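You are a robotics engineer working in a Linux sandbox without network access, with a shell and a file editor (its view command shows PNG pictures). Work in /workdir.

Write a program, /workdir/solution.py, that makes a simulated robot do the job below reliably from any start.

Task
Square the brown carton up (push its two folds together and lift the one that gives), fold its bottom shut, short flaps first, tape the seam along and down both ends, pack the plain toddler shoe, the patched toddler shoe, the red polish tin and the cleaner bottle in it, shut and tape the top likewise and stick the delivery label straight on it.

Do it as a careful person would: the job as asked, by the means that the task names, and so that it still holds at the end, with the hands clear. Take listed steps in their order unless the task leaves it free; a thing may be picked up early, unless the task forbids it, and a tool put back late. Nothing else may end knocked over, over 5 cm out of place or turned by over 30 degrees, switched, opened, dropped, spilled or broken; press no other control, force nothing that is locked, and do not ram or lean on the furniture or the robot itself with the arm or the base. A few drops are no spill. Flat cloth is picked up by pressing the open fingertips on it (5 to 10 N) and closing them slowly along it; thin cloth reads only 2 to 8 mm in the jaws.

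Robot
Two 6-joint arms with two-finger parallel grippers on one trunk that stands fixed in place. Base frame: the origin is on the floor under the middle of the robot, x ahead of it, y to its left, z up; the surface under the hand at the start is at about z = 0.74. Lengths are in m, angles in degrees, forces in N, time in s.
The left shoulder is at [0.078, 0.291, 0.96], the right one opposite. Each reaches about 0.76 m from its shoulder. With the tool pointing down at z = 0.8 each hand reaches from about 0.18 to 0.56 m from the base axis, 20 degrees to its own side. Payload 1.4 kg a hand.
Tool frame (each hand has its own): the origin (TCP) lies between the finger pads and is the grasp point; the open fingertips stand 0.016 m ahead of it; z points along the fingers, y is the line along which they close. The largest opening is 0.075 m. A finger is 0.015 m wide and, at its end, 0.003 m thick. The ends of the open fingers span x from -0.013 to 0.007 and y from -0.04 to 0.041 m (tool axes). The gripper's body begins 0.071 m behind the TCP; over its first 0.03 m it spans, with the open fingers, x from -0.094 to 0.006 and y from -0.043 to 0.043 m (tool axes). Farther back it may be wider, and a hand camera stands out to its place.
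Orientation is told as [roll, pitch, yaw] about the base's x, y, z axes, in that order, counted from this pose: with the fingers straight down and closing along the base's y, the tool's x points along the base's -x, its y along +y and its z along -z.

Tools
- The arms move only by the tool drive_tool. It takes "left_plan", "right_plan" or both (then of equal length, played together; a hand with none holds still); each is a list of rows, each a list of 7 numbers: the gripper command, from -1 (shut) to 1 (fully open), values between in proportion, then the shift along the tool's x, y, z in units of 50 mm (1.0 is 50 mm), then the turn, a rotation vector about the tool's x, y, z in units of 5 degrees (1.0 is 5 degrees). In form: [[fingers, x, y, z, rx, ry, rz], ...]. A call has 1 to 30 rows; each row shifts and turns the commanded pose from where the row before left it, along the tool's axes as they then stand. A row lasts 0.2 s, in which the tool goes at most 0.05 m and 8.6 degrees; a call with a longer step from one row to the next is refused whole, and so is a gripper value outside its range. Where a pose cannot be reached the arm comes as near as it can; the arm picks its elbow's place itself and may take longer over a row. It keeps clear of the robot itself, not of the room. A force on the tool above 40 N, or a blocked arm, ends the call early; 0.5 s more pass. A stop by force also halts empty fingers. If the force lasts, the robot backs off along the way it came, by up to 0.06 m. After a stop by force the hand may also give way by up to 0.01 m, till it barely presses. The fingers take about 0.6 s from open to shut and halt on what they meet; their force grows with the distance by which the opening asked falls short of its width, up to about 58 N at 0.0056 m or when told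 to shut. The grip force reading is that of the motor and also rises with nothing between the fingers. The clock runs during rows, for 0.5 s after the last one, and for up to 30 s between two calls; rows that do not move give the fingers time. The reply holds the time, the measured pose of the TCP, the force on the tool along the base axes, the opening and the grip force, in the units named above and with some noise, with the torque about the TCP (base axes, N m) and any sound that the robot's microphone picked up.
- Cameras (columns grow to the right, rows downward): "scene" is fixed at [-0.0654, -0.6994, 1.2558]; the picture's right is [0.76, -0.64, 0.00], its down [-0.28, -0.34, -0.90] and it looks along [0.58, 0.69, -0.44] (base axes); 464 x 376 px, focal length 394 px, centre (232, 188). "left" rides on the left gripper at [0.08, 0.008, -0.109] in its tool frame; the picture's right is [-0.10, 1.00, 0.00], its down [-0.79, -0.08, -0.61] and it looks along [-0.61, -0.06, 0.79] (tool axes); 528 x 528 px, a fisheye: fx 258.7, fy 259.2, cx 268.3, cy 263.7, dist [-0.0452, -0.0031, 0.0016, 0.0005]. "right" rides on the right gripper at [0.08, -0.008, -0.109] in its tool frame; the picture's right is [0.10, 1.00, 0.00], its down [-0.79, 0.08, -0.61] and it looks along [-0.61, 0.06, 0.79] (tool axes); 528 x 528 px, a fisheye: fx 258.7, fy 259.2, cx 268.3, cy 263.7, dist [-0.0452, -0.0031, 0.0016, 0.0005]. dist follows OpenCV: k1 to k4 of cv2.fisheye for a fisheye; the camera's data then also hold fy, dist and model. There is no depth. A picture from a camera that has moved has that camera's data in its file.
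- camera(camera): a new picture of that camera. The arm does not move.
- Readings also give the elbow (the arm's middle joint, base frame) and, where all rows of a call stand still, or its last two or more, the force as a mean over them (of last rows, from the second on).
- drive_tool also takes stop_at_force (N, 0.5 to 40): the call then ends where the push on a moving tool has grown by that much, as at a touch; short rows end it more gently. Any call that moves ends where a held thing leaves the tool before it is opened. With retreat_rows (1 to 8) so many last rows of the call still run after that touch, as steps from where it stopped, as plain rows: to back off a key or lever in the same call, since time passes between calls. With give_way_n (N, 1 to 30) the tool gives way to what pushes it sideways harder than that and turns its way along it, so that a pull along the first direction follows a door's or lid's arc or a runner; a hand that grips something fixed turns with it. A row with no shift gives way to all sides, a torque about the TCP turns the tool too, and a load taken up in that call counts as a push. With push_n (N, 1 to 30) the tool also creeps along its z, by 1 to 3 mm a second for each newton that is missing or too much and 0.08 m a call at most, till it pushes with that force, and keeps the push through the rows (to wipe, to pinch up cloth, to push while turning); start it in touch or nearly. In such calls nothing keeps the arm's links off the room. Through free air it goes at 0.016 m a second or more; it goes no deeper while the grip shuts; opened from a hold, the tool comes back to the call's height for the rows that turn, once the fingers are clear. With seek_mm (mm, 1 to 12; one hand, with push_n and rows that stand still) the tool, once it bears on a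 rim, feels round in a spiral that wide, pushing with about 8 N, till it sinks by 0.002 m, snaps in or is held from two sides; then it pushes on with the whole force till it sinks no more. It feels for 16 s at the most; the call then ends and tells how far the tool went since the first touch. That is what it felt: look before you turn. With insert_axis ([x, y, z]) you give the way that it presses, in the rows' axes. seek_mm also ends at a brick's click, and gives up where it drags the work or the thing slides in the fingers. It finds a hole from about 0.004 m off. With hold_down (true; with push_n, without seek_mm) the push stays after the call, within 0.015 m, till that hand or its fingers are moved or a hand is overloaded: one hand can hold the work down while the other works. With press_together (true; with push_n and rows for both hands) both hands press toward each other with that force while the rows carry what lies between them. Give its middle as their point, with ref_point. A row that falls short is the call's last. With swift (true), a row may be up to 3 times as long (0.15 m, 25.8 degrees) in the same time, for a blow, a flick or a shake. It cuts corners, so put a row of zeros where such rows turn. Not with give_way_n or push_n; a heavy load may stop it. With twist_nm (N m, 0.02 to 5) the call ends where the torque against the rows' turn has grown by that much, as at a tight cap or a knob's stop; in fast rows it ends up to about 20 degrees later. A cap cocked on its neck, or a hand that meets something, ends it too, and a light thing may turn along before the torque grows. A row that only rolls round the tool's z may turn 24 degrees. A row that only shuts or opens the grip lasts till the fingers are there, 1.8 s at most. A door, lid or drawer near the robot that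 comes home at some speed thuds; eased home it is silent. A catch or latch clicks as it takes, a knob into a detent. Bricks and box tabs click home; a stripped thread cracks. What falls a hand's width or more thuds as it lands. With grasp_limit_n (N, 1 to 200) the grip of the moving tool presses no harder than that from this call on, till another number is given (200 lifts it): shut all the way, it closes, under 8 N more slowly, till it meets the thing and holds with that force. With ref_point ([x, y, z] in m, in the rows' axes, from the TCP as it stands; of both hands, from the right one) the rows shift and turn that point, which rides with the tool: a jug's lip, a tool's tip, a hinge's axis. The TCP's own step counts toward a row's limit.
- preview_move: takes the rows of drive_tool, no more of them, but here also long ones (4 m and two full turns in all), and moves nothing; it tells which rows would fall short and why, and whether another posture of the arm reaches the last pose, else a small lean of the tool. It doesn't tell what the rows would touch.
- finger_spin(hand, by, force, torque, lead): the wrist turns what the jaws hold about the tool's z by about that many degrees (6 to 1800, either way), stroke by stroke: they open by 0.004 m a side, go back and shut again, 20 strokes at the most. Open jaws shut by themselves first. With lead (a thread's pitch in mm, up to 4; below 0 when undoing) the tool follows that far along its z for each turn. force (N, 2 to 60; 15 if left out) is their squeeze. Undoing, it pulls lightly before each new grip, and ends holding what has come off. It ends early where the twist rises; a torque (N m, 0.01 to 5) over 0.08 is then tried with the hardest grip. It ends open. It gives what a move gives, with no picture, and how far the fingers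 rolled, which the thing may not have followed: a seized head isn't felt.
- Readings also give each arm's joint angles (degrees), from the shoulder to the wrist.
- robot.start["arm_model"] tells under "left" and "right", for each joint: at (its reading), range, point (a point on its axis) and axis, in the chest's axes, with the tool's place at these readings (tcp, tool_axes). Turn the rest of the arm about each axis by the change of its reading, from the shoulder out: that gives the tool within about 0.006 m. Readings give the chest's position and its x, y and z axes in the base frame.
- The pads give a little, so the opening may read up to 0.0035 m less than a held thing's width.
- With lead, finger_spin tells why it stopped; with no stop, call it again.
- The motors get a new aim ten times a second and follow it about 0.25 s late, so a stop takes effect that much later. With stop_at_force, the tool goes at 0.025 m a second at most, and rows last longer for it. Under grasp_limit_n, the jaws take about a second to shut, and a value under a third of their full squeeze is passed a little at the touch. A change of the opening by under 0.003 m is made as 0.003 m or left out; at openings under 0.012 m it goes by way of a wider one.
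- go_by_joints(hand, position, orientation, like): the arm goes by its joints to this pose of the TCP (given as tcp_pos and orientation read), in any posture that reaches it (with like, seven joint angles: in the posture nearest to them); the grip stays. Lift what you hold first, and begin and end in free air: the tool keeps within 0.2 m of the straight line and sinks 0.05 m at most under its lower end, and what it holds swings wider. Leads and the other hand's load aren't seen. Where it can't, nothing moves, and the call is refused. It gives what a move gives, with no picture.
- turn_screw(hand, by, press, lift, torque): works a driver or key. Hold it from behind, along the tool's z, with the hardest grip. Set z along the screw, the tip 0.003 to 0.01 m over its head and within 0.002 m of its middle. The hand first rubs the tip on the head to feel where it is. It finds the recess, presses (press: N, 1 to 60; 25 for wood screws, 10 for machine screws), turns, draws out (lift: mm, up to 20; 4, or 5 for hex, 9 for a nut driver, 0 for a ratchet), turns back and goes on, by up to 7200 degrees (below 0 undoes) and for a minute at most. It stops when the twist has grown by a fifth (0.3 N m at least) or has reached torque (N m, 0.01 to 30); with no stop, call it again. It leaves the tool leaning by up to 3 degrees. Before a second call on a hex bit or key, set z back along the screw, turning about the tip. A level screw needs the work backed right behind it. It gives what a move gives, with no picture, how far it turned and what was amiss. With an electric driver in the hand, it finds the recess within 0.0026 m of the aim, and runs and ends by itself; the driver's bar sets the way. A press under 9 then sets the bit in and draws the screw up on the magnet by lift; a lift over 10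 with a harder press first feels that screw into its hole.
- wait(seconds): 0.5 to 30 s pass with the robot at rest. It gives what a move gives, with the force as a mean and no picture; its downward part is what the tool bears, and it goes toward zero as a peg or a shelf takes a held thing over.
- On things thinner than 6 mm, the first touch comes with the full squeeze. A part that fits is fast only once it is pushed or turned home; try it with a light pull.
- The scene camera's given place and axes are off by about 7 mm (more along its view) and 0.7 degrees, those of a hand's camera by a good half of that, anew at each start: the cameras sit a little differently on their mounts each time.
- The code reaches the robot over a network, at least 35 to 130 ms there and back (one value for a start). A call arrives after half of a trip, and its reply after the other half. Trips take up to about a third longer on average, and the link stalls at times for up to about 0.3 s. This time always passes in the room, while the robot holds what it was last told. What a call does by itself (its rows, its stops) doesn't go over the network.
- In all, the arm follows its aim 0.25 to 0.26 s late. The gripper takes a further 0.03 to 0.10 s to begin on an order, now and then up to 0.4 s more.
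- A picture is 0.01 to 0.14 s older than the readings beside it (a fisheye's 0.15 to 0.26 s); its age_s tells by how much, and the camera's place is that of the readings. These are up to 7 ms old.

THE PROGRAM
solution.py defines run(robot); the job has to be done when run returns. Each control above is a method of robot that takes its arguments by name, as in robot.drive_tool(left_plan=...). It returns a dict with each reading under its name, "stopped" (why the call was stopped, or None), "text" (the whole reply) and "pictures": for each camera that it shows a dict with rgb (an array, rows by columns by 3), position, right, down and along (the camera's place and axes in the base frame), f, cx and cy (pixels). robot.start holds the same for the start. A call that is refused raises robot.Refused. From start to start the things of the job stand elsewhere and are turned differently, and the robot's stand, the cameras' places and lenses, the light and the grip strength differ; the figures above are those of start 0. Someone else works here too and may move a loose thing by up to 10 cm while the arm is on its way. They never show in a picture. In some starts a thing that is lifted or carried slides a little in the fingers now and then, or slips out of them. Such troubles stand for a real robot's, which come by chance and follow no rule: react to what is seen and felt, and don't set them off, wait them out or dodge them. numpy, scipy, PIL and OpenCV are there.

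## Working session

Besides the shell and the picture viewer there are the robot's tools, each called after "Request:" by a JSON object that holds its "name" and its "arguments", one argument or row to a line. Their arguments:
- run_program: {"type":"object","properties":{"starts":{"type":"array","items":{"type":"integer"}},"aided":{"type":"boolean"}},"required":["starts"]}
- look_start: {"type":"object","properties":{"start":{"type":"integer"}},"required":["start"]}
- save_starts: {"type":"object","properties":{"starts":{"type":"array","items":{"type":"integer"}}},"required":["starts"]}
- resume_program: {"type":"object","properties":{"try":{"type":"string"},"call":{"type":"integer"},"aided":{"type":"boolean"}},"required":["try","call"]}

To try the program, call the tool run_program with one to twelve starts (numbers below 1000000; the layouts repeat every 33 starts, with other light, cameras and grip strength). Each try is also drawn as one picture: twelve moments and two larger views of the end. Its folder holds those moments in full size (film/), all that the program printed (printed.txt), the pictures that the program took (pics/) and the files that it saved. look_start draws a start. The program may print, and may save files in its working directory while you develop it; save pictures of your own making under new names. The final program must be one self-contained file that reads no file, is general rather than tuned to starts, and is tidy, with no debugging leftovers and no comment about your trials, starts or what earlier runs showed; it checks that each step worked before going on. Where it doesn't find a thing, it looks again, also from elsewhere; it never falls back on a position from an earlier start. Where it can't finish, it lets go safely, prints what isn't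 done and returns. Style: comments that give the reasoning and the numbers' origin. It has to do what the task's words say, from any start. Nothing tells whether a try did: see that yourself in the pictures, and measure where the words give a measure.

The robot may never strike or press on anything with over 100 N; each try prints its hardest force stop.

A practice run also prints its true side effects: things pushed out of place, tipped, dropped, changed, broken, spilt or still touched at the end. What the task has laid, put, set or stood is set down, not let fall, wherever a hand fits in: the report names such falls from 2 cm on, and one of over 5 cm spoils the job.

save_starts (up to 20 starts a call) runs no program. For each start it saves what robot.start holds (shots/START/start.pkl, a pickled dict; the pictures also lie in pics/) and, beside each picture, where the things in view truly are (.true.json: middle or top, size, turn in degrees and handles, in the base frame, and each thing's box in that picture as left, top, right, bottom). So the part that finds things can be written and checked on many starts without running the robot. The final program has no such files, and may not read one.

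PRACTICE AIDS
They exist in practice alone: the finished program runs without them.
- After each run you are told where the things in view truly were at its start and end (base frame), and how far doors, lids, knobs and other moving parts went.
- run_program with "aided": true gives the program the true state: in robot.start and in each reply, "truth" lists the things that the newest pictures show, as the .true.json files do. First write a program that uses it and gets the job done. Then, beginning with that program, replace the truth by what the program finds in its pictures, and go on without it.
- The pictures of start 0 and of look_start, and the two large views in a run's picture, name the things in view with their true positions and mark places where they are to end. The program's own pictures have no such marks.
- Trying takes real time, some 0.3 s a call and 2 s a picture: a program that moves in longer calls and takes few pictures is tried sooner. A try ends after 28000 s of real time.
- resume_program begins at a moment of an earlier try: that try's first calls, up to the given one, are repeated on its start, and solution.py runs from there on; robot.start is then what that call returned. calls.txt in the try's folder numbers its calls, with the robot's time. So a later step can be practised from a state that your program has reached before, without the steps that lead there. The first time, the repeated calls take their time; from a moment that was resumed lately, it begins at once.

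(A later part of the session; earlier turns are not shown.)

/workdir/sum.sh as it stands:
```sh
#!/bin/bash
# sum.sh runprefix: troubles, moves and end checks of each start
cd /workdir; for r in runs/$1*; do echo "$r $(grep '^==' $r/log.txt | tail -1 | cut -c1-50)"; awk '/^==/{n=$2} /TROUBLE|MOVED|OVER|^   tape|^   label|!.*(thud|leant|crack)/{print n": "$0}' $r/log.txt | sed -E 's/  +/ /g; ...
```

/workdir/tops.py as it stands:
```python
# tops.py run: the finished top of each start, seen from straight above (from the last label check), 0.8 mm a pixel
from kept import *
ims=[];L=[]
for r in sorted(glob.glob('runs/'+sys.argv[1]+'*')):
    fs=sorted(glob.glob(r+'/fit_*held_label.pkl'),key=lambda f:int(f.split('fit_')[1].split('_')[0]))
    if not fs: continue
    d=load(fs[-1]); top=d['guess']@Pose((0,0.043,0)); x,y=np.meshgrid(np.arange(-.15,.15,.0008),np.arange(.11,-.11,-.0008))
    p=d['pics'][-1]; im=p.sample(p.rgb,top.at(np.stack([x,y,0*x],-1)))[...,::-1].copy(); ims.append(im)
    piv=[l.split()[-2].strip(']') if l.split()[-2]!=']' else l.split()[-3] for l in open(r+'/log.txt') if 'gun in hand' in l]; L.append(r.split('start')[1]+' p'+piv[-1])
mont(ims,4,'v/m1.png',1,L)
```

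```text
truly, at the end (base frame, m): brown carton middle [0.508, -0.051, 0.797], turned -46.0 degrees; delivery label middle [0.413, -0.137, 0.855], turned -136.0 degrees; brown carton back top flap middle [0.41, -0.136, 0.853], turned to 90.2 degrees (shut 90.0, open 0.0); brown carton right top flap middle [0.499, -0.164, 0.847], turned to 93.0 degrees (shut 90.0, open 0.0); brown carton back wall middle [0.379, -0.166, 0.797], turned to 87.9 degrees (shut 90.0, open 0.0); brown carton front top flap middle [0.477, -0.081, 0.853], turned to 90.3 degrees (shut 90.0, open 0.0); brown carton right wall middle [0.528, -0.197, 0.797], turned to 92.1 degrees (shut 90.0, open 0.0)
truly, parts that move: brown carton left bottom flap turns from 90 (shut) to 0 (open) degrees: 0 at the start, 0 to 151 on the way, 89.9 at the end; brown carton front bottom flap turns from 90 (shut) to 0 (open) degrees: 0 at the start, -1.8 to 90.3 on the way, 90 at the end; brown carton left wall turns from 90 (shut) to 0 (open) degrees: 2 at the start, 2 to 135 on the way, 92.1 at the end; brown carton left top flap turns from 90 (shut) to 0 (open) degrees: 0 at the start, 0 to 144.6 on the way, 90 at the end; brown carton back bottom flap turns from 90 (shut) to 0 (open) degrees: 0 at the start, -10 to 90.3 on the way, 90 at the end; brown carton front top flap turns from 90 (shut) to 0 (open) degrees: 0 at the start, -10.5 to 90.3 on the way, 90.3 at the end; brown carton back wall turns from 90 (shut) to 0 (open) degrees: 178 at the start, 45 to 178 on the way, 87.9 at the end; brown carton right bottom flap turns from 90 (shut) to 0 (open) degrees: -0 at the start, -0 to 146.9 on the way, 89.7 at the end

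start 216: the program ran to its end; ended at 1244 s after 723 calls; force stops 1, the hardest at 40 N; side effects: none; picture: runs/143_start216/film.png
truly, at the start (base frame, m): plain toddler shoe middle [0.353, 0.265, 0.761], turned -72.0 degrees; brown carton inside top [0.356, -0.065, 0.828], turned -109.0 degrees; patched toddler shoe middle [0.306, 0.121, 0.761], turned 101.0 degrees; red polish tin middle [0.634, -0.025, 0.752], turned -35.0 degrees; cleaner bottle middle [0.467, 0.374, 0.784], turned -106.0 degrees; delivery label middle [0.528, 0.2, 0.815], turned -84.0 degrees; brown carton front bottom flap middle [0.31, -0.049, 0.742], turned to 0.0 degrees (shut 90.0, open 0.0); brown carton back bottom flap middle [0.255, -0.21, 0.752], turned to 0.0 degrees (shut 90.0, open 0.0); brown carton left bottom flap middle [0.325, -0.017, 0.749], turned to 0.0 degrees (shut 90.0, open 0.0); brown carton right bottom flap middle [0.247, -0.245, 0.745], turned to -0.0 degrees (shut 90.0, open 0.0); brown carton back wall middle [0.348, -0.242, 0.752], turned to 178.0 degrees (shut 90.0, open 0.0); brown carton left wall middle [0.415, -0.048, 0.749], turned to 2.0 degrees (shut 90.0, open 0.0); brown carton right wall middle [0.337, -0.275, 0.745], turned to 2.0 degrees (shut 90.0, open 0.0); label feeder middle [0.554, 0.203, 0.777], turned -84.0 degrees; brown carton front top flap middle [0.497, -0.113, 0.742], turned to 0.0 degrees (shut 90.0, open 0.0); brown carton left top flap middle [0.505, -0.079, 0.749], turned to 0.0 degrees (shut 90.0, open 0.0)
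truly, at the end (base frame, m): brown carton middle [0.5, -0.053, 0.797], turned -49.0 degrees; delivery label middle [0.397, -0.133, 0.855], turned -141.0 degrees; brown carton back top flap middle [0.397, -0.134, 0.853], turned to 90.2 degrees (shut 90.0, open 0.0); brown carton right top flap middle [0.485, -0.166, 0.848], turned to 92.1 degrees (shut 90.0, open 0.0); brown carton back wall middle [0.364, -0.162, 0.797], turned to 87.9 degrees (shut 90.0, open 0.0); brown carton right wall middle [0.511, -0.2, 0.797], turned to 92.1 degrees (shut 90.0, open 0.0); brown carton front top flap middle [0.467, -0.081, 0.853], turned to 90.2 degrees (shut 90.0, open 0.0)
truly, parts that move: brown carton front bottom flap turns from 90 (shut) to 0 (open) degrees: 0 at the start, -1.8 to 90.3 on the way, 90 at the end; brown carton back bottom flap turns from 90 (shut) to 0 (open) degrees: 0 at the start, -10.1 to 90.3 on the way, 90 at the end; brown carton left bottom flap turns from 90 (shut) to 0 (open) degrees: 0 at the start, 0 to 152.3 on the way, 89.9 at the end; brown carton right bottom flap turns from 90 (shut) to 0 (open) degrees: -0 at the start, -0 to 145.6 on the way, 89.8 at the end; brown carton back wall turns from 90 (shut) to 0 (open) degrees: 178 at the start, 45 to 178 on the way, 87.9 at the end; brown carton left wall turns from 90 (shut) to 0 (open) degrees: 2 at the start, 2 to 135 on the way, 92.1 at the end; brown carton right wall turns from 90 (shut) to 0 (open) degrees: 2 at the start, 2 to 135 on the way, 92.1 at the end; brown carton front top flap turns from 90 (shut) to 0 (open) degrees: 0 at the start, -10.6 to 90.3 on the way, 90.2 at the end

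start 217: the program ran to its end; ended at 1235 s after 705 calls; force stops 0; side effects: none; picture: runs/143_start217/film.png
truly, at the start (base frame, m): brown carton middle [0.379, -0.086, 0.742], turned -111.0 degrees; plain toddler shoe middle [0.267, 0.332, 0.761], turned 79.0 degrees; brown carton inside top [0.332, -0.068, 0.828], turned -111.0 degrees; patched toddler shoe middle [0.261, 0.137, 0.761], turned 74.0 degrees; red polish tin middle [0.422, 0.126, 0.752], turned -95.0 degrees; cleaner bottle middle [0.611, 0.121, 0.784], turned -178.0 degrees; delivery label middle [0.408, 0.26, 0.815], turned -75.0 degrees; brown carton left bottom flap middle [0.303, -0.019, 0.749], turned to 0.0 degrees (shut 90.0, open 0.0); label feeder middle [0.433, 0.266, 0.777], turned -75.0 degrees; brown carton front bottom flap middle [0.287, -0.05, 0.742], turned to 0.0 degrees (shut 90.0, open 0.0); brown carton left wall middle [0.391, -0.053, 0.749], turned to 2.0 degrees (shut 90.0, open 0.0); brown carton back bottom flap middle [0.225, -0.208, 0.752], turned to 0.0 degrees (shut 90.0, open 0.0); brown carton back wall middle [0.317, -0.244, 0.752], turned to 178.0 degrees (shut 90.0, open 0.0); brown carton right bottom flap middle [0.216, -0.242, 0.745], turned to -0.0 degrees (shut 90.0, open 0.0); brown carton left top flap middle [0.48, -0.088, 0.749], turned to 0.0 degrees (shut 90.0, open 0.0); brown carton front top flap middle [0.471, -0.122, 0.742], turned to 0.0 degrees (shut 90.0, open 0.0)
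truly, at the end (base frame, m): brown carton middle [0.496, -0.055, 0.797], turned -48.0 degrees; delivery label middle [0.396, -0.134, 0.855], turned -138.0 degrees; brown carton back top flap middle [0.395, -0.137, 0.853], turned to 90.2 degrees (shut 90.0, open 0.0); brown carton right top flap middle [0.483, -0.168, 0.847], turned to 92.8 degrees (shut 90.0, open 0.0); label feeder middle [0.433, 0.266, 0.777], turned -76.0 degrees; brown carton back wall middle [0.362, -0.166, 0.797], turned to 87.9 degrees (shut 90.0, open 0.0); brown carton front top flap middle [0.464, -0.084, 0.853], turned to 90.3 degrees (shut 90.0, open 0.0); brown carton right wall middle [0.51, -0.201, 0.797], turned to 92.1 degrees (shut 90.0, open 0.0)
truly, parts that move: brown carton left bottom flap turns from 90 (shut) to 0 (open) degrees: 0 at the start, 0 to 94.6 on the way, 89.9 at the end; brown carton front bottom flap turns from 90 (shut) to 0 (open) degrees: 0 at the start, -2.1 to 90.3 on the way, 90.1 at the end; brown carton left wall turns from 90 (shut) to 0 (open) degrees: 2 at the start, 2 to 135 on the way, 92.1 at the end; brown carton back bottom flap turns from 90 (shut) to 0 (open) degrees: 0 at the start, -10.3 to 90.3 on the way, 90 at the end; brown carton back wall turns from 90 (shut) to 0 (open) degrees: 178 at the start, 45 to 178 on the way, 87.9 at the end; brown carton right bottom flap turns from 90 (shut) to 0 (open) degrees: -0 at the start, -0 to 148.2 on the way, 89.8 at the end; brown carton left top flap turns from 90 (shut) to 0 (open) degrees: 0 at the start, 0 to 144.8 on the way, 90 at the end; brown carton front top flap turns from 90 (shut) to 0 (open) degrees: 0 at the start, -10.6 to 90.3 on the way, 90.3 at the end

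start 218: the program ran to its end; ended at 1496 s after 837 calls; force stops 0; side effects: none; picture: runs/143_start218/film.png
truly, at the start (base frame, m): plain toddler shoe middle [0.344, 0.202, 0.761], turned 176.0 degrees; brown carton inside top [0.41, -0.165, 0.828], turned -90.0 degrees; patched toddler shoe middle [0.37, 0.062, 0.761], turned -80.0 degrees; red polish tin middle [0.525, 0.018, 0.752], turned -90.0 degrees; cleaner bottle middle [0.641, -0.007, 0.784], turned -172.0 degrees; delivery label middle [0.565, 0.135, 0.815], turned -90.0 degrees; brown carton left bottom flap middle [0.365, -0.13, 0.749], turned to 0.0 degrees (shut 90.0, open 0.0); brown carton front bottom flap middle [0.361, -0.165, 0.742], turned to 0.0 degrees (shut 90.0, open 0.0); brown carton left wall middle [0.46, -0.13, 0.749], turned to 2.0 degrees (shut 90.0, open 0.0); brown carton back bottom flap middle [0.361, -0.335, 0.752], turned to 0.0 degrees (shut 90.0, open 0.0); brown carton right bottom flap middle [0.365, -0.37, 0.745], turned to -0.0 degrees (shut 90.0, open 0.0); brown carton back wall middle [0.46, -0.335, 0.752], turned to 178.0 degrees (shut 90.0, open 0.0); brown carton left top flap middle [0.555, -0.13, 0.749], turned to 0.0 degrees (shut 90.0, open 0.0); brown carton front top flap middle [0.559, -0.165, 0.742], turned to 0.0 degrees (shut 90.0, open 0.0); brown carton right wall middle [0.46, -0.37, 0.745], turned to 2.0 degrees (shut 90.0, open 0.0); brown carton back top flap middle [0.559, -0.335, 0.752], turned to 0.0 degrees (shut 90.0, open 0.0)
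truly, at the end (base frame, m): brown carton middle [0.503, -0.052, 0.797], turned -47.0 degrees; delivery label middle [0.403, -0.136, 0.855], turned -137.0 degrees; brown carton back top flap middle [0.403, -0.136, 0.853], turned to 90.2 degrees (shut 90.0, open 0.0); brown carton right top flap middle [0.491, -0.165, 0.847], turned to 92.4 degrees (shut 90.0, open 0.0); brown carton back wall middle [0.371, -0.165, 0.797], turned to 87.9 degrees (shut 90.0, open 0.0); brown carton front top flap middle [0.471, -0.081, 0.853], turned to 90.2 degrees (shut 90.0, open 0.0); brown carton right wall middle [0.519, -0.198, 0.797], turned to 92.1 degrees (shut 90.0, open 0.0)
truly, parts that move: brown carton left bottom flap turns from 90 (shut) to 0 (open) degrees: 0 at the start, 0 to 149.5 on the way, 89.9 at the end; brown carton front bottom flap turns from 90 (shut) to 0 (open) degrees: 0 at the start, -1.7 to 90.3 on the way, 90.1 at the end; brown carton left wall turns from 90 (shut) to 0 (open) degrees: 2 at the start, 2 to 135 on the way, 92.1 at the end; brown carton back bottom flap turns from 90 (shut) to 0 (open) degrees: 0 at the start, -10 to 90.3 on the way, 90 at the end; brown carton right bottom flap turns from 90 (shut) to 0 (open) degrees: -0 at the start, -0 to 148.1 on the way, 89.8 at the end; brown carton back wall turns from 90 (shut) to 0 (open) degrees: 178 at the start, 45 to 178 on the way, 87.9 at the end; brown carton left top flap turns from 90 (shut) to 0 (open) degrees: 0 at the start, 0 to 145.6 on the way, 90 at the end; brown carton front top flap turns from 90 (shut) to 0 (open) degrees: 0 at the start, -11.1 to 90.3 on the way, 90.2 at the end
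Trying to put the tape gun aside again: a move was stopped: stopped in row 20 (right hand): the held thing left the tool; the commanded pose is now the measured one
Trying to put the tape gun aside again: no way is found to reach the gun

start 219: the program ran to its end; ended at 1380 s after 754 calls; force stops 0; side effects: none; picture: runs/143_start219/film.png
truly, at the start (base frame, m): plain toddler shoe middle [0.532, 0.259, 0.761], turned 151.0 degrees; brown carton inside top [0.437, -0.072, 0.828], turned -77.0 degrees; patched toddler shoe middle [0.43, 0.127, 0.761], turned -94.0 degrees; red polish tin middle [0.561, 0.135, 0.752], turned -93.0 degrees; cleaner bottle middle [0.704, 0.004, 0.784], turned 91.0 degrees; delivery label middle [0.696, 0.203, 0.815], turned -66.0 degrees; brown carton left bottom flap middle [0.385, -0.049, 0.749], turned to 0.0 degrees (shut 90.0, open 0.0); brown carton front bottom flap middle [0.389, -0.084, 0.742], turned to 0.0 degrees (shut 90.0, open 0.0); brown carton left wall middle [0.477, -0.026, 0.749], turned to 2.0 degrees (shut 90.0, open 0.0); brown carton back bottom flap middle [0.429, -0.249, 0.752], turned to 0.0 degrees (shut 90.0, open 0.0); brown carton right bottom flap middle [0.441, -0.282, 0.745], turned to -0.0 degrees (shut 90.0, open 0.0); brown carton back wall middle [0.525, -0.226, 0.752], turned to 178.0 degrees (shut 90.0, open 0.0); brown carton left top flap middle [0.569, -0.004, 0.749], turned to 0.0 degrees (shut 90.0, open 0.0); brown carton right wall middle [0.533, -0.26, 0.745], turned to 2.0 degrees (shut 90.0, open 0.0); brown carton front top flap middle [0.581, -0.038, 0.742], turned to 0.0 degrees (shut 90.0, open 0.0)
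truly, at the end (base frame, m): brown carton middle [0.491, -0.053, 0.797], turned -48.0 degrees; delivery label middle [0.39, -0.134, 0.855], turned -139.0 degrees; brown carton back top flap middle [0.389, -0.135, 0.853], turned to 90.1 degrees (shut 90.0, open 0.0); brown carton right top flap middle [0.478, -0.166, 0.848], turned to 91.2 degrees (shut 90.0, open 0.0); brown carton back wall middle [0.357, -0.163, 0.797], turned to 88.0 degrees (shut 90.0, open 0.0); brown carton front top flap middle [0.459, -0.081, 0.853], turned to 90.2 degrees (shut 90.0, open 0.0); brown carton right wall middle [0.505, -0.199, 0.797], turned to 92.0 degrees (shut 90.0, open 0.0)
truly, parts that move: brown carton left bottom flap turns from 90 (shut) to 0 (open) degrees: 0 at the start, 0 to 153.6 on the way, 90 at the end; brown carton front bottom flap turns from 90 (shut) to 0 (open) degrees: 0 at the start, -1.4 to 90.3 on the way, 90 at the end; brown carton left wall turns from 90 (shut) to 0 (open) degrees: 2 at the start, 2 to 135 on the way, 92 at the end; brown carton back bottom flap turns from 90 (shut) to 0 (open) degrees: 0 at the start, -10 to 90.4 on the way, 90 at the end; brown carton right bottom flap turns from 90 (shut) to 0 (open) degrees: -0 at the start, -0 to 144.4 on the way, 89.8 at the end; brown carton back wall turns from 90 (shut) to 0 (open) degrees: 178 at the start, 45 to 178 on the way, 88 at the end; brown carton left top flap turns from 90 (shut) to 0 (open) degrees: 0 at the start, 0 to 145.8 on the way, 90 at the end; brown carton right wall turns from 90 (shut) to 0 (open) degrees: 2 at the start, 2 to 135 on the way, 92 at the end

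start 220: the program ran to its end; ended at 1288 s after 740 calls; force stops 0; side effects: none; picture: runs/143_start220/film.png
truly, at the start (base frame, m): plain toddler shoe middle [0.293, 0.207, 0.761], turned -66.0 degrees; brown carton inside top [0.398, -0.168, 0.828], turned -106.0 degrees; patched toddler shoe middle [0.386, 0.037, 0.761], turned -93.0 degrees; red polish tin middle [0.594, 0.015, 0.752], turned 3.0 degrees; cleaner bottle middle [0.518, 0.252, 0.784], turned 129.0 degrees; delivery label middle [0.57, 0.137, 0.815], turned -91.0 degrees; brown carton left bottom flap middle [0.365, -0.122, 0.749], turned to 0.0 degrees (shut 90.0, open 0.0); brown carton front bottom flap middle [0.351, -0.155, 0.742], turned to 0.0 degrees (shut 90.0, open 0.0); brown carton left wall middle [0.456, -0.149, 0.749], turned to 2.0 degrees (shut 90.0, open 0.0); brown carton back bottom flap middle [0.304, -0.318, 0.752], turned to 0.0 degrees (shut 90.0, open 0.0); brown carton right bottom flap middle [0.298, -0.353, 0.745], turned to -0.0 degrees (shut 90.0, open 0.0); brown carton back wall middle [0.399, -0.345, 0.752], turned to 178.0 degrees (shut 90.0, open 0.0); brown carton left top flap middle [0.547, -0.175, 0.749], turned to 0.0 degrees (shut 90.0, open 0.0); label feeder middle [0.596, 0.137, 0.777], turned -91.0 degrees; brown carton front top flap middle [0.541, -0.21, 0.742], turned to 0.0 degrees (shut 90.0, open 0.0); brown carton right wall middle [0.389, -0.379, 0.745], turned to 2.0 degrees (shut 90.0, open 0.0)
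truly, at the end (base frame, m): brown carton middle [0.502, -0.054, 0.797], turned -49.0 degrees; delivery label middle [0.405, -0.132, 0.855], turned -137.0 degrees; brown carton back top flap middle [0.4, -0.135, 0.853], turned to 90.3 degrees (shut 90.0, open 0.0); brown carton right top flap middle [0.488, -0.167, 0.847], turned to 93.1 degrees (shut 90.0, open 0.0); brown carton back wall middle [0.367, -0.163, 0.797], turned to 87.9 degrees (shut 90.0, open 0.0); brown carton right wall middle [0.515, -0.2, 0.797], turned to 92.1 degrees (shut 90.0, open 0.0); brown carton front top flap middle [0.47, -0.082, 0.853], turned to 90.3 degrees (shut 90.0, open 0.0)
truly, parts that move: brown carton left bottom flap turns from 90 (shut) to 0 (open) degrees: 0 at the start, 0 to 154.3 on the way, 90 at the end; brown carton front bottom flap turns from 90 (shut) to 0 (open) degrees: 0 at the start, -2 to 90.3 on the way, 90.2 at the end; brown carton left wall turns from 90 (shut) to 0 (open) degrees: 2 at the start, 2 to 135 on the way, 92.1 at the end; brown carton back bottom flap turns from 90 (shut) to 0 (open) degrees: 0 at the start, -9.6 to 90.4 on the way, 90.2 at the end; brown carton right bottom flap turns from 90 (shut) to 0 (open) degrees: -0 at the start, -0 to 147.5 on the way, 89.8 at the end; brown carton back wall turns from 90 (shut) to 0 (open) degrees: 178 at the start, 45 to 178 on the way, 87.9 at the end; brown carton left top flap turns from 90 (shut) to 0 (open) degrees: 0 at the start, 0 to 144.9 on the way, 90 at the end; brown carton front top flap turns from 90 (shut) to 0 (open) degrees: 0 at the start, -10.1 to 90.3 on the way, 90.3 at the end

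start 221: the program ran to its end; ended at 1391 s after 779 calls; force stops 0; side effects: none; picture: runs/143_start221/film.png
truly, at the start (base frame, m): plain toddler shoe middle [0.36, 0.184, 0.761], turned -121.0 degrees; brown carton inside top [0.36, -0.165, 0.828], turned -90.0 degrees; patched toddler shoe middle [0.335, 0.024, 0.761], turned -91.0 degrees; red polish tin middle [0.501, 0.014, 0.752], turned 118.0 degrees; cleaner bottle middle [0.586, -0.053, 0.784], turned -37.0 degrees; delivery label middle [0.515, 0.135, 0.815], turned -90.0 degrees; brown carton left bottom flap middle [0.315, -0.13, 0.749], turned to 0.0 degrees (shut 90.0, open 0.0); brown carton front bottom flap middle [0.311, -0.165, 0.742], turned to 0.0 degrees (shut 90.0, open 0.0); brown carton left wall middle [0.41, -0.13, 0.749], turned to 2.0 degrees (shut 90.0, open 0.0); brown carton back bottom flap middle [0.311, -0.335, 0.752], turned to 0.0 degrees (shut 90.0, open 0.0); brown carton left top flap middle [0.505, -0.13, 0.749], turned to 0.0 degrees (shut 90.0, open 0.0); brown carton back wall middle [0.41, -0.335, 0.752], turned to 178.0 degrees (shut 90.0, open 0.0); brown carton right bottom flap middle [0.315, -0.37, 0.745], turned to -0.0 degrees (shut 90.0, open 0.0); brown carton front top flap middle [0.509, -0.165, 0.742], turned to 0.0 degrees (shut 90.0, open 0.0); brown carton right wall middle [0.41, -0.37, 0.745], turned to 2.0 degrees (shut 90.0, open 0.0); label feeder middle [0.541, 0.135, 0.777], turned -90.0 degrees
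truly, at the end (base frame, m): brown carton middle [0.486, -0.058, 0.797], turned -50.0 degrees; delivery label middle [0.383, -0.136, 0.855], turned -141.0 degrees; brown carton back top flap middle [0.382, -0.138, 0.853], turned to 90.2 degrees (shut 90.0, open 0.0); brown carton right top flap middle [0.47, -0.171, 0.847], turned to 92.4 degrees (shut 90.0, open 0.0); brown carton back wall middle [0.349, -0.166, 0.797], turned to 87.9 degrees (shut 90.0, open 0.0); brown carton right wall middle [0.496, -0.205, 0.797], turned to 92.1 degrees (shut 90.0, open 0.0); brown carton front top flap middle [0.453, -0.086, 0.853], turned to 90.2 degrees (shut 90.0, open 0.0)
truly, parts that move: brown carton left bottom flap turns from 90 (shut) to 0 (open) degrees: 0 at the start, 0 to 154.1 on the way, 90 at the end; brown carton front bottom flap turns from 90 (shut) to 0 (open) degrees: 0 at the start, -2.5 to 90.3 on the way, 90 at the end; brown carton left wall turns from 90 (shut) to 0 (open) degrees: 2 at the start, 2 to 135 on the way, 92.1 at the end; brown carton back bottom flap turns from 90 (shut) to 0 (open) degrees: 0 at the start, -10 to 90.4 on the way, 90 at the end; brown carton left top flap turns from 90 (shut) to 0 (open) degrees: 0 at the start, 0 to 144 on the way, 90 at the end; brown carton back wall turns from 90 (shut) to 0 (open) degrees: 178 at the start, 45 to 178 on the way, 87.9 at the end; brown carton right bottom flap turns from 90 (shut) to 0 (open) degrees: -0 at the start, -0 to 146.2 on the way, 89.8 at the end; brown carton front top flap turns from 90 (shut) to 0 (open) degrees: 0 at the start, -11 to 90.3 on the way, 90.2 at the end

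start 222: the program ran to its end; ended at 1300 s after 757 calls; force stops 0; side effects: none; picture: runs/143_start222/film.png
truly, at the start (base frame, m): brown carton middle [0.363, -0.149, 0.742], turned -90.0 degrees; plain toddler shoe middle [0.257, 0.205, 0.761], turned -22.0 degrees; brown carton inside top [0.313, -0.149, 0.828], turned -90.0 degrees; patched toddler shoe middle [0.367, 0.192, 0.761], turned 11.0 degrees; red polish tin middle [0.448, 0.038, 0.752], turned 34.0 degrees; cleaner bottle middle [0.606, 0.052, 0.784], turned -81.0 degrees; delivery label middle [0.515, 0.185, 0.815], turned -90.0 degrees; brown carton left bottom flap middle [0.268, -0.114, 0.749], turned to 0.0 degrees (shut 90.0, open 0.0); brown carton front bottom flap middle [0.264, -0.149, 0.742], turned to 0.0 degrees (shut 90.0, open 0.0); brown carton left wall middle [0.363, -0.114, 0.749], turned to 2.0 degrees (shut 90.0, open 0.0); brown carton left top flap middle [0.458, -0.114, 0.749], turned to 0.0 degrees (shut 90.0, open 0.0); brown carton back bottom flap middle [0.264, -0.319, 0.752], turned to 0.0 degrees (shut 90.0, open 0.0); brown carton front top flap middle [0.462, -0.149, 0.742], turned to 0.0 degrees (shut 90.0, open 0.0); brown carton back wall middle [0.363, -0.319, 0.752], turned to 178.0 degrees (shut 90.0, open 0.0); brown carton right bottom flap middle [0.268, -0.354, 0.745], turned to -0.0 degrees (shut 90.0, open 0.0); brown carton right wall middle [0.363, -0.354, 0.745], turned to 2.0 degrees (shut 90.0, open 0.0)
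truly, at the end (base frame, m): brown carton middle [0.492, -0.053, 0.797], turned -48.0 degrees; delivery label middle [0.392, -0.135, 0.855], turned -138.0 degrees; brown carton back top flap middle [0.391, -0.135, 0.853], turned to 90.2 degrees (shut 90.0, open 0.0); brown carton right top flap middle [0.479, -0.166, 0.847], turned to 92.6 degrees (shut 90.0, open 0.0); brown carton back wall middle [0.358, -0.163, 0.797], turned to 87.9 degrees (shut 90.0, open 0.0); brown carton front top flap middle [0.46, -0.081, 0.853], turned to 90.2 degrees (shut 90.0, open 0.0); brown carton right wall middle [0.506, -0.199, 0.797], turned to 92.1 degrees (shut 90.0, open 0.0)
truly, parts that move: brown carton left bottom flap turns from 90 (shut) to 0 (open) degrees: 0 at the start, 0 to 153.2 on the way, 89.9 at the end; brown carton front bottom flap turns from 90 (shut) to 0 (open) degrees: 0 at the start, -2.1 to 90.3 on the way, 90.1 at the end; brown carton left wall turns from 90 (shut) to 0 (open) degrees: 2 at the start, 2 to 135 on the way, 92.1 at the end; brown carton left top flap turns from 90 (shut) to 0 (open) degrees: 0 at the start, 0 to 143.8 on the way, 90 at the end; brown carton back bottom flap turns from 90 (shut) to 0 (open) degrees: 0 at the start, -10.4 to 90.4 on the way, 90 at the end; brown carton front top flap turns from 90 (shut) to 0 (open) degrees: 0 at the start, -12.2 to 90.3 on the way, 90.2 at the end; brown carton back wall turns from 90 (shut) to 0 (open) degrees: 178 at the start, 45 to 178 on the way, 87.9 at the end; brown carton right bottom flap turns from 90 (shut) to 0 (open) degrees: -0 at the start, -0 to 148.3 on the way, 89.8 at the end

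start 223: the program ran to its end; ended at 1279 s after 738 calls; force stops 0; side effects: none; picture: runs/143_start223/film.png
truly, at the start (base frame, m): brown carton middle [0.353, -0.082, 0.742], turned -95.0 degrees; plain toddler shoe middle [0.325, 0.304, 0.761], turned -122.0 degrees; brown carton inside top [0.304, -0.078, 0.828], turned -95.0 degrees; patched toddler shoe middle [0.328, 0.137, 0.761], turned -92.0 degrees; red polish tin middle [0.462, 0.143, 0.752], turned 175.0 degrees; cleaner bottle middle [0.54, 0.049, 0.784], turned 71.0 degrees; delivery label middle [0.471, 0.285, 0.815], turned -88.0 degrees; brown carton left bottom flap middle [0.262, -0.039, 0.749], turned to 0.0 degrees (shut 90.0, open 0.0); brown carton front bottom flap middle [0.255, -0.074, 0.742], turned to 0.0 degrees (shut 90.0, open 0.0); brown carton left wall middle [0.356, -0.047, 0.749], turned to 2.0 degrees (shut 90.0, open 0.0); brown carton back bottom flap middle [0.24, -0.243, 0.752], turned to 0.0 degrees (shut 90.0, open 0.0); brown carton back wall middle [0.338, -0.252, 0.752], turned to 178.0 degrees (shut 90.0, open 0.0); brown carton left top flap middle [0.451, -0.056, 0.749], turned to 0.0 degrees (shut 90.0, open 0.0); brown carton front top flap middle [0.452, -0.091, 0.742], turned to 0.0 degrees (shut 90.0, open 0.0); brown carton right bottom flap middle [0.241, -0.278, 0.745], turned to -0.0 degrees (shut 90.0, open 0.0); label feeder middle [0.497, 0.286, 0.777], turned -88.0 degrees
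truly, at the end (base frame, m): brown carton middle [0.492, -0.04, 0.797], turned -50.0 degrees; delivery label middle [0.39, -0.119, 0.855], turned -140.0 degrees; brown carton back top flap middle [0.388, -0.12, 0.853], turned to 90.2 degrees (shut 90.0, open 0.0); brown carton right top flap middle [0.476, -0.153, 0.847], turned to 93.0 degrees (shut 90.0, open 0.0); label feeder middle [0.497, 0.286, 0.777], turned -88.0 degrees; red tape gun middle [0.359, -0.487, 0.769], turned 17.0 degrees; brown carton back wall middle [0.356, -0.148, 0.797], turned to 87.9 degrees (shut 90.0, open 0.0); brown carton right wall middle [0.503, -0.187, 0.797], turned to 92.1 degrees (shut 90.0, open 0.0); brown carton front top flap middle [0.459, -0.068, 0.853], turned to 90.2 degrees (shut 90.0, open 0.0)
truly, parts that move: brown carton left bottom flap turns from 90 (shut) to 0 (open) degrees: 0 at the start, 0 to 151.9 on the way, 89.9 at the end; brown carton front bottom flap turns from 90 (shut) to 0 (open) degrees: 0 at the start, -2 to 90.3 on the way, 90 at the end; brown carton left wall turns from 90 (shut) to 0 (open) degrees: 2 at the start, 2 to 135 on the way, 92.1 at the end; brown carton back bottom flap turns from 90 (shut) to 0 (open) degrees: 0 at the start, -10.3 to 90.3 on the way, 90 at the end; brown carton back wall turns from 90 (shut) to 0 (open) degrees: 178 at the start, 45 to 178 on the way, 87.9 at the end; brown carton left top flap turns from 90 (shut) to 0 (open) degrees: 0 at the start, 0 to 145.1 on the way, 90 at the end; brown carton front top flap turns from 90 (shut) to 0 (open) degrees: 0 at the start, -11.1 to 90.3 on the way, 90.2 at the end; brown carton right bottom flap turns from 90 (shut) to 0 (open) degrees: -0 at the start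, -0 to 147.4 on the way, 89.8 at the end
```

```bash
cd /workdir && ./sum.sh 143; python3 tops.py 143
```

```text
runs/143_start212 == 28 take the hands away  call 762 t1304 cpu56
10: tape 4 11 {'rip': 17, 'snap': 1} True
15: MOVED patched toddler shoe [ 56. -15. .] tilt 0
23: tape 4 11 {'rip': 17, 'snap': 1} True
26: label label [-9. 1. -1.] turn -1 tilt 0
runs/143_start213 == 28 take the hands away  call 753 t1323 cpu57
10: tape 4 11 {'rip': 17, 'snap': 1} True
23: tape 4 11 {'rip': 17, 'snap': 1} True
26: label label [-8. 3. -1.] turn -1 tilt 0
runs/143_start214 == 28 take the hands away  call 1005 t1692 cpu109
10: tape 4 11 {'rip': 17, 'snap': 1} True
17: #514 !heard: thud !stopped in row 6 (right hand): the held thing left the tool
17: TROUBLE a move was stopped: stopped in row 6 (right hand): the held thing left the tool | _play < move < travel < pack
17: TROUBLE no way is found to carry the bottle | best < choose < take < take_for < carry < bring < pack
17: MOVED plain toddler shoe [ 2. -8. .] tilt 0
17: MOVED cleaner bottle [ 4. -16. .] tilt 90
23: #738 !heard: thud !stopped in row 27 (right hand): the held thing left the tool
23: TROUBLE a move was stopped: stopped in row 27 (right hand): the held thing left the tool | _play < move < travel < tape
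21: MOVED red tape gun [-94. 29. 2.] tilt 180
21: TROUBLE no way is found to reach the gun | best < drag_gun < right_gun < put_gun_aside
23: tape 4 11 {'rip': 17, 'snap': 1} True
26: label label [ 1. -4. -1.] turn -0 tilt 0
runs/143_start215 == 28 take the hands away  call 731 t1318 cpu56
10: tape 4 11 {'rip': 17, 'snap': 1} True
23: tape 4 11 {'rip': 17, 'snap': 1} True
26: label label [ 6. 13. -1.] turn 1 tilt 0
runs/143_start216 == 28 take the hands away  call 722 t1241 cpu58
10: tape 4 11 {'rip': 17, 'snap': 1} True
23: tape 4 11 {'rip': 17, 'snap': 1} True
26: label label [ 1. 6. -1.] turn -2 tilt 0
runs/143_start217 == 28 take the hands away  call 704 t1232 cpu66
10: tape 4 11 {'rip': 17, 'snap': 1} True
23: tape 4 11 {'rip': 17, 'snap': 1} True
26: label label [-1. 5. -1.] turn -0 tilt 0
runs/143_start218 == 28 take the hands away  call 836 t1493 cpu98
10: tape 4 11 {'rip': 17, 'snap': 1} True
11: TROUBLE a move was stopped: stopped in row 20 (right hand): the held thing left the tool | _play < move < travel < set_down < put_gun_down < put_gun_aside
11: TROUBLE no way is found to reach the gun | best < drag_gun < right_gun < put_gun_aside
11: MOVED red tape gun [-33. 30. .] tilt 0
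14: MOVED plain toddler shoe [23. 74. .] tilt 0
23: tape 4 11 {'rip': 17, 'snap': 1} True
26: label label [-. 6. -1.] turn 1 tilt 0
runs/143_start219 == 28 take the hands away  call 753 t1377 cpu56
10: tape 4 11 {'rip': 17, 'snap': 1} True
23: tape 4 11 {'rip': 17, 'snap': 1} True
26: label label [-5. -1. -1.] turn -1 tilt 0
runs/143_start220 == 28 take the hands away  call 739 t1285 cpu55
10: tape 4 11 {'rip': 17, 'snap': 1} True
23: tape 4 11 {'rip': 17, 'snap': 1} True
26: label label [ 1. 9. -1.] turn 1 tilt 0
runs/143_start221 == 28 take the hands away  call 778 t1388 cpu61
10: tape 4 11 {'rip': 17, 'snap': 1} True
14: MOVED plain toddler shoe [-77. -19. .] tilt 0
23: tape 4 11 {'rip': 17, 'snap': 1} True
26: label label [-6. -4. -1.] turn -2 tilt 0
runs/143_start222 == 28 take the hands away  call 756 t1298 cpu58
10: tape 4 11 {'rip': 17, 'snap': 1} True
23: tape 4 11 {'rip': 17, 'snap': 1} True
26: label label [-5. 1. -1.] turn 0 tilt 0
runs/143_start223 == 28 take the hands away  call 737 t1276 cpu62
4: MOVED carton leaflet [ 8. -1. .] tilt 0
10: tape 4 11 {'rip': 17, 'snap': 1} True
16: #456 !the right forearm leant on something, up to 9 N
16: #457 !the right forearm leant on something, up to 9 N
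16: MOVED red polish tin [-12. -2. .] tilt 0
16: #458 !the right forearm leant on something, up to 8 N
23: tape 4 11 {'rip': 17, 'snap': 1} True
26: label label [-17. 4. -1.] turn -1 tilt 0
```

View /workdir/v/m1.png

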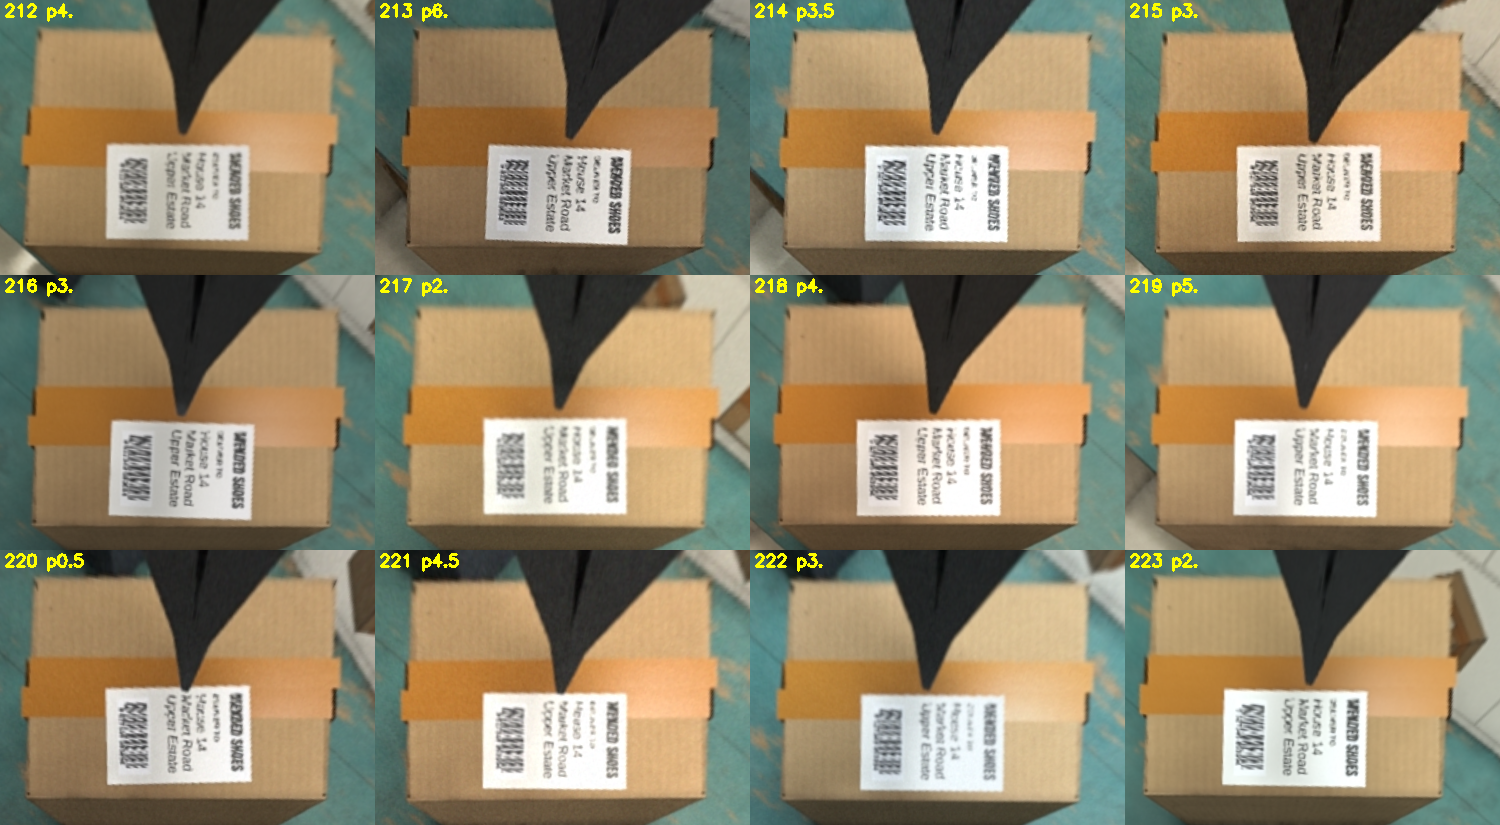

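```bash
cd /workdir && grep -v '^#' runs/143_start214/log.txt | sed -n '/== 17/,/== 18/p' | cut -c1-200; grep -v '^#' runs/143_start214/log.txt | sed -n '/== 23/,/== 24/p' | cut -c1-200; echo; grep -v '^#' runs/143_start218/log.txt | sed -n '/== 11/,/== 12/p' | cut -c1-200
```

```text
== 17 pack the bottle  call 477 t818 cpu46
   search bottle 0.716 0.004 0 off 3 1 0 q0.53 
   best carry the bottle  1
   search bottle 0.719 0.003 0 off 6 -0 0 q0.47 
   carton 0.401 -0.289 97 off 2 3 0 shear -2 q0.98
   search bottle 0.417 -0.056 0 off -0 4 0 q0.92 
   best grip the bottle  1
   search bottle 0.417 -0.057 0 off -0 3 0 q1.02 
TROUBLE  a move was stopped: stopped in row 6 (right hand): the held thing left the tool; the commanded pose is now the measured one | _play < move < travel < pack
   carton 0.401 -0.290 97 off 2 2 0 shear -2 q0.99
== 17 pack the bottle  call 529 t896 cpu48
   search bottle 0.432 -0.153 330 off 16 -38 0 tilt 90 q0.97 [1. 0. 0.]
   search bottle 0.432 -0.153 -31 off 16 -38 0 tilt 90 q0.35 [1. 0. 0.]
   best carry the bottle  0.28
   search bottle 0.428 -0.103 32 off 12 12 0 tilt 90 q0.67 [1. 0. 0.]
TROUBLE  no way is found to carry the bottle | best < choose < take < take_for < carry < bring < pack
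   carton 0.400 -0.290 97 off 1 2 -0 shear -2 q0.98
== 17 pack the bottle  call 556 t932 cpu52
   search bottle 0.429 -0.105 34 off 13 10 0 tilt 90 q0.62 [1. 0. 0.]
   best carry the bottle  0.98
   search bottle 0.431 -0.105 32 off 15 10 0 tilt 90 q0.70 [1. 0. 0.]
   MOVED plain toddler shoe [ 2. -8.  0.] tilt 0
   MOVED cleaner bottle [  4. -16.   0.] tilt 90
   search bottle 0.363 0.071 59 off 7 15 0 tilt 90 q0.58 [1. 0. 0.]
   search bottle 0.364 0.070 59 off 8 14 0 tilt 90 q0.59 [1. 0. 0.]
   best carry the bottle  1
   search bottle 0.364 0.069 59 off 8 13 0 tilt 90 q0.69 [1. 0. 0.]
   carton 0.402 -0.298 96 off 2 2 -0 shear -2 q0.98
   search bottle 0.422 -0.064 135 off -2 3 0 q0.79 
   best grip the bottle  1
   search bottle 0.424 -0.063 135 off -0 4 0 q1.10 
   packed bottle [-2.  1. 48.] turn 124 tilt 0
   seen bottle q0.91
== 18 bring the carton between the hands  call 626 t1056 cpu59
== 23 tape the top  call 726 t1196 cpu61
   search gun 0.321 -0.702 25 off 4 2 0 q0.80 
   best grip the gun  1
   search gun 0.320 -0.700 25 off 3 4 0 q0.84 
TROUBLE  a move was stopped: stopped in row 27 (right hand): the held thing left the tool; the commanded pose is now the measured one | _play < move < travel < tape
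   carton 0.425 -0.108 133 off 2 4 1 shear -2 q0.97
== 21 have the tape gun ready again  call 756 t1242 cpu63
   search gun 0.669 -0.523 129 off 4 9 2 tilt 176 q0.75 [ 0.1  0.  -1. ]
   best draw the gun near [-0.09  0.03  0.  ] 1.23
   best reach the gun (33, 0) 1
   MOVED red tape gun [-94.  29.   2.] tilt 180
   search gun 0.566 -0.503 125 off -3 6 -2 tilt 176 q0.79 [ 0.1  0.  -1. ]
   search gun 0.565 -0.504 126 off -4 5 -1 tilt 176 q0.79 [ 0.1  0.  -1. ]
   best raise the gun  1.32
   best lay the gun down  1.67
   search gun 0.566 -0.502 126 off -3 7 -1 tilt 176 q0.71 [ 0.1  0.  -1. ]
   search gun 0.559 -0.720 332 off 245 -46 -54 q1.05 [ 0.4 -0.9  0. ]
   best draw the gun near [-0.03  0.12  0.  ] 1.29
TROUBLE  no way is found to reach the gun | best < drag_gun < right_gun < put_gun_aside
   carton 0.424 -0.107 133 off 1 5 1 shear -2 q0.95
== 21 have the tape gun ready again  call 812 t1362 cpu96
   search gun 0.318 -0.671 27 off 4 3 1 q0.76 
   search gun 0.318 -0.672 26 off 4 2 -0 q0.70 
   best carry the gun  1
   search gun 0.318 -0.672 27 off 4 2 1 q0.95 
== 22 fold the long top flaps  call 835 t1399 cpu103
   long margins {'left': [40, 42, 47], 'right': [33, 39, 40]}
   angles 10 [18. 14.] [ -3. -11.   2.] [ 2.  9. -6.] L[4, -68, 176] R[-2, 71, 185] box [-3, 4] y-1.0 t90
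   angles 16 [20. 16.] [ -5. -18.   2.] [ 4. 12. -9.] L[2, -66, 177] R[-2, 70, 180] box [-3, 4] y-1.0 t90
   angles 22 [21. 19.] [ -7. -19.   3.] [ 3. 11. -9.] L[2, -66, 173] R[1, 68, 175] box [-3, 4] y-1.0 t90
   angles 28 [27. 26.] [ -8. -18.   5.] [ 2.  9. -7.] L[2, -60, 170] R[1, 61, 170] box [-3, 4] y-1.0 t90
   angles 35 [33. 32.] [-11. -16.   7.] [ 1.  6. -5.] L[3, -54, 167] R[1, 56, 166] box [-3, 4] y-1.0 t90
   angles 43 [41. 42.] [-12. -15.   8.] [ 0.  3. -1.] L[2, -46, 162] R[1, 48, 160] box [-3, 4] y-1.0 t90
   angles 52 [53. 51.] [-13. -12.  11.] [ 0. -0.  1.] L[2, -38, 152] R[0, 40, 154] box [-3, 4] y-1.0 t90
   angles 63 [63. 63.] [-11.  -6.   9.] [-2. -4.  3.] L[3, -33, 144] R[-1, 33, 143] box [-3, 4] y-1.0 t90
   angles 76 [78. 78.] [-7. -2.  6.] [-5. -5.  4.] L[10, -25, 130] R[-11, 27, 129] box [-3, 4] y-1.0 t90
   angles 90 [92. 87.] [-3.  0.  1.] [ 0.  4. -4.] L[18, -21, 115] R[-30, 17, 120] box [-3, 4] y-1.0 t90
   carton 0.423 -0.109 132 off 1 3 -0 shear -2 q0.95
== 23 tape the top  call 874 t1440 cpu104
   search gun 0.323 -0.703 25 off 3 2 0 q0.75 
   best grip the gun  1
   search gun 0.323 -0.701 25 off 3 4 -0 q0.85 
   gun in hand [-0.0005  3.5   ] q0.90
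   R [-132, -50] (102, 2.5) -> [-131, 0, -48] {} 
   R [-131, -50] (102, 7) -> [-126, 1, -48] {'rip': 1} gunf 0 0 roller 1 wall [0, -84] y-180
   R [-131, -24] (102, 7, -1) -> [-126, 1, -23] {'rip': 2} 
   R [-131, -18] (102, 5.5, -1) -> [-126, 0, -18] {'rip': 2} 
   R [-131, -13] (102, 5.5, -1) -> [-126, 0, -12] {'rip': 3} 
   R [-131, -8] (102, 5.5, -1) -> [-127, 0, -8] {'rip': 3} 
   R [-131, -3] (102, 5.5, -1) -> [-127, 0, -3] {'rip': 3} 
   R [-131, 2] (102, 5.5, -1) -> [-122, -1, 6] {'rip': 3} 
   R [-131, 7] (102, 5.5, -1) -> [-91, 10, 13] {'rip': 4} 
   R [-86, 13] (92, 1, 9) -> [-77, 4, 11] {'rip': 6} gunf -1 -0 roller 1 wall [0, -84] y-180
wall [0, -84, 57] y-180 t90
   R [88, 11] (48, 1, 8) -> [93, -3, 8] {'rip': 14} gunf -3 -4 roller -5 wall [0, -84] y-180
   R [98, 8] (45, 1, 7) -> [102, -4, 8] {'rip': 14} 
   R [103, 8] (45, 1, 7) -> [108, -3, 8] {'rip': 15} 
   R [108, 8] (45, 1, 7) -> [112, -1, 8] {'rip': 15} 
   R [113, 8] (45, 1, 7) -> [116, -1, 8] {'rip': 15} 
   R [118, 8] (45, 1, 7) -> [122, 0, 8] {'rip': 15} 
   R [123, 8] (45, 1, 7) -> [127, -1, 8] {'rip': 15} 
   R [128, 8] (45, 1, 7) -> [145, 5, -8] {'rip': 15} 
   R [145, -18] (37,) -> [147, -1, -17] {'rip': 15} 
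   R [145, -18] (36, -2.5) -> [141, 2, -15] {'rip': 15} 
   R [141, -18] (35, -3) -> [139, 1, -17] {'rip': 15} 
   R [139, -18] (35, -7) -> [137, 0, -16] {'rip': 16} gunf -1 -2 roller -2 wall [0, -84] y-180
   R [139, -53] (35, -7, 1) -> [136, -1, -51] {'rip': 17} 
   R [139, -53] (54, -5) -> [139, -3, -48] {'rip': 17, 'snap': 1} 
   R [176, -48] (50,) -> [179, -3, -45] {'rip': 17, 'snap': 1} 
   tape 4 11 {'rip': 17, 'snap': 1} True wall [0, -84, 57] y-180 t90
== 24 put the tape gun down  call 929 t1543 cpu106

== 11 put the tape gun aside again  call 317 t557 cpu36
TROUBLE  a move was stopped: stopped in row 20 (right hand): the held thing left the tool; the commanded pose is now the measured one | _play < move < travel < set_down < put_gun_down < put_gun_aside
   carton 0.434 -0.115 133 off -7 1 0 shear 2 q1.04
== 11 put the tape gun aside again  call 334 t587 cpu37
   search gun 0.447 -0.804 328 off 21 -42 -52 q1.36 [ 0.4 -0.9  0. ]
   best draw the gun near [0.   0.12 0.  ] 1.5
TROUBLE  no way is found to reach the gun | best < drag_gun < right_gun < put_gun_aside
   carton 0.434 -0.114 132 off -7 2 -1 shear 2 q1.03
== 11 put the tape gun aside again  call 353 t622 cpu51
   search gun 0.415 -0.767 19 off -11 -5 -0 q0.80 
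   best draw the gun near [-0.03  0.03  0.  ] 1
   best reach the gun (40, 0) 1
   MOVED red tape gun [-33.  30.   0.] tilt 0
   search gun 0.381 -0.735 19 off -11 -2 0 q0.77 
   search gun 0.375 -0.737 18 off -17 -4 -1 q0.80 
   best carry the gun  1
   search gun 0.380 -0.734 18 off -12 -1 -1 q0.70 
== 12 tip the carton over  call 386 t695 cpu76
```

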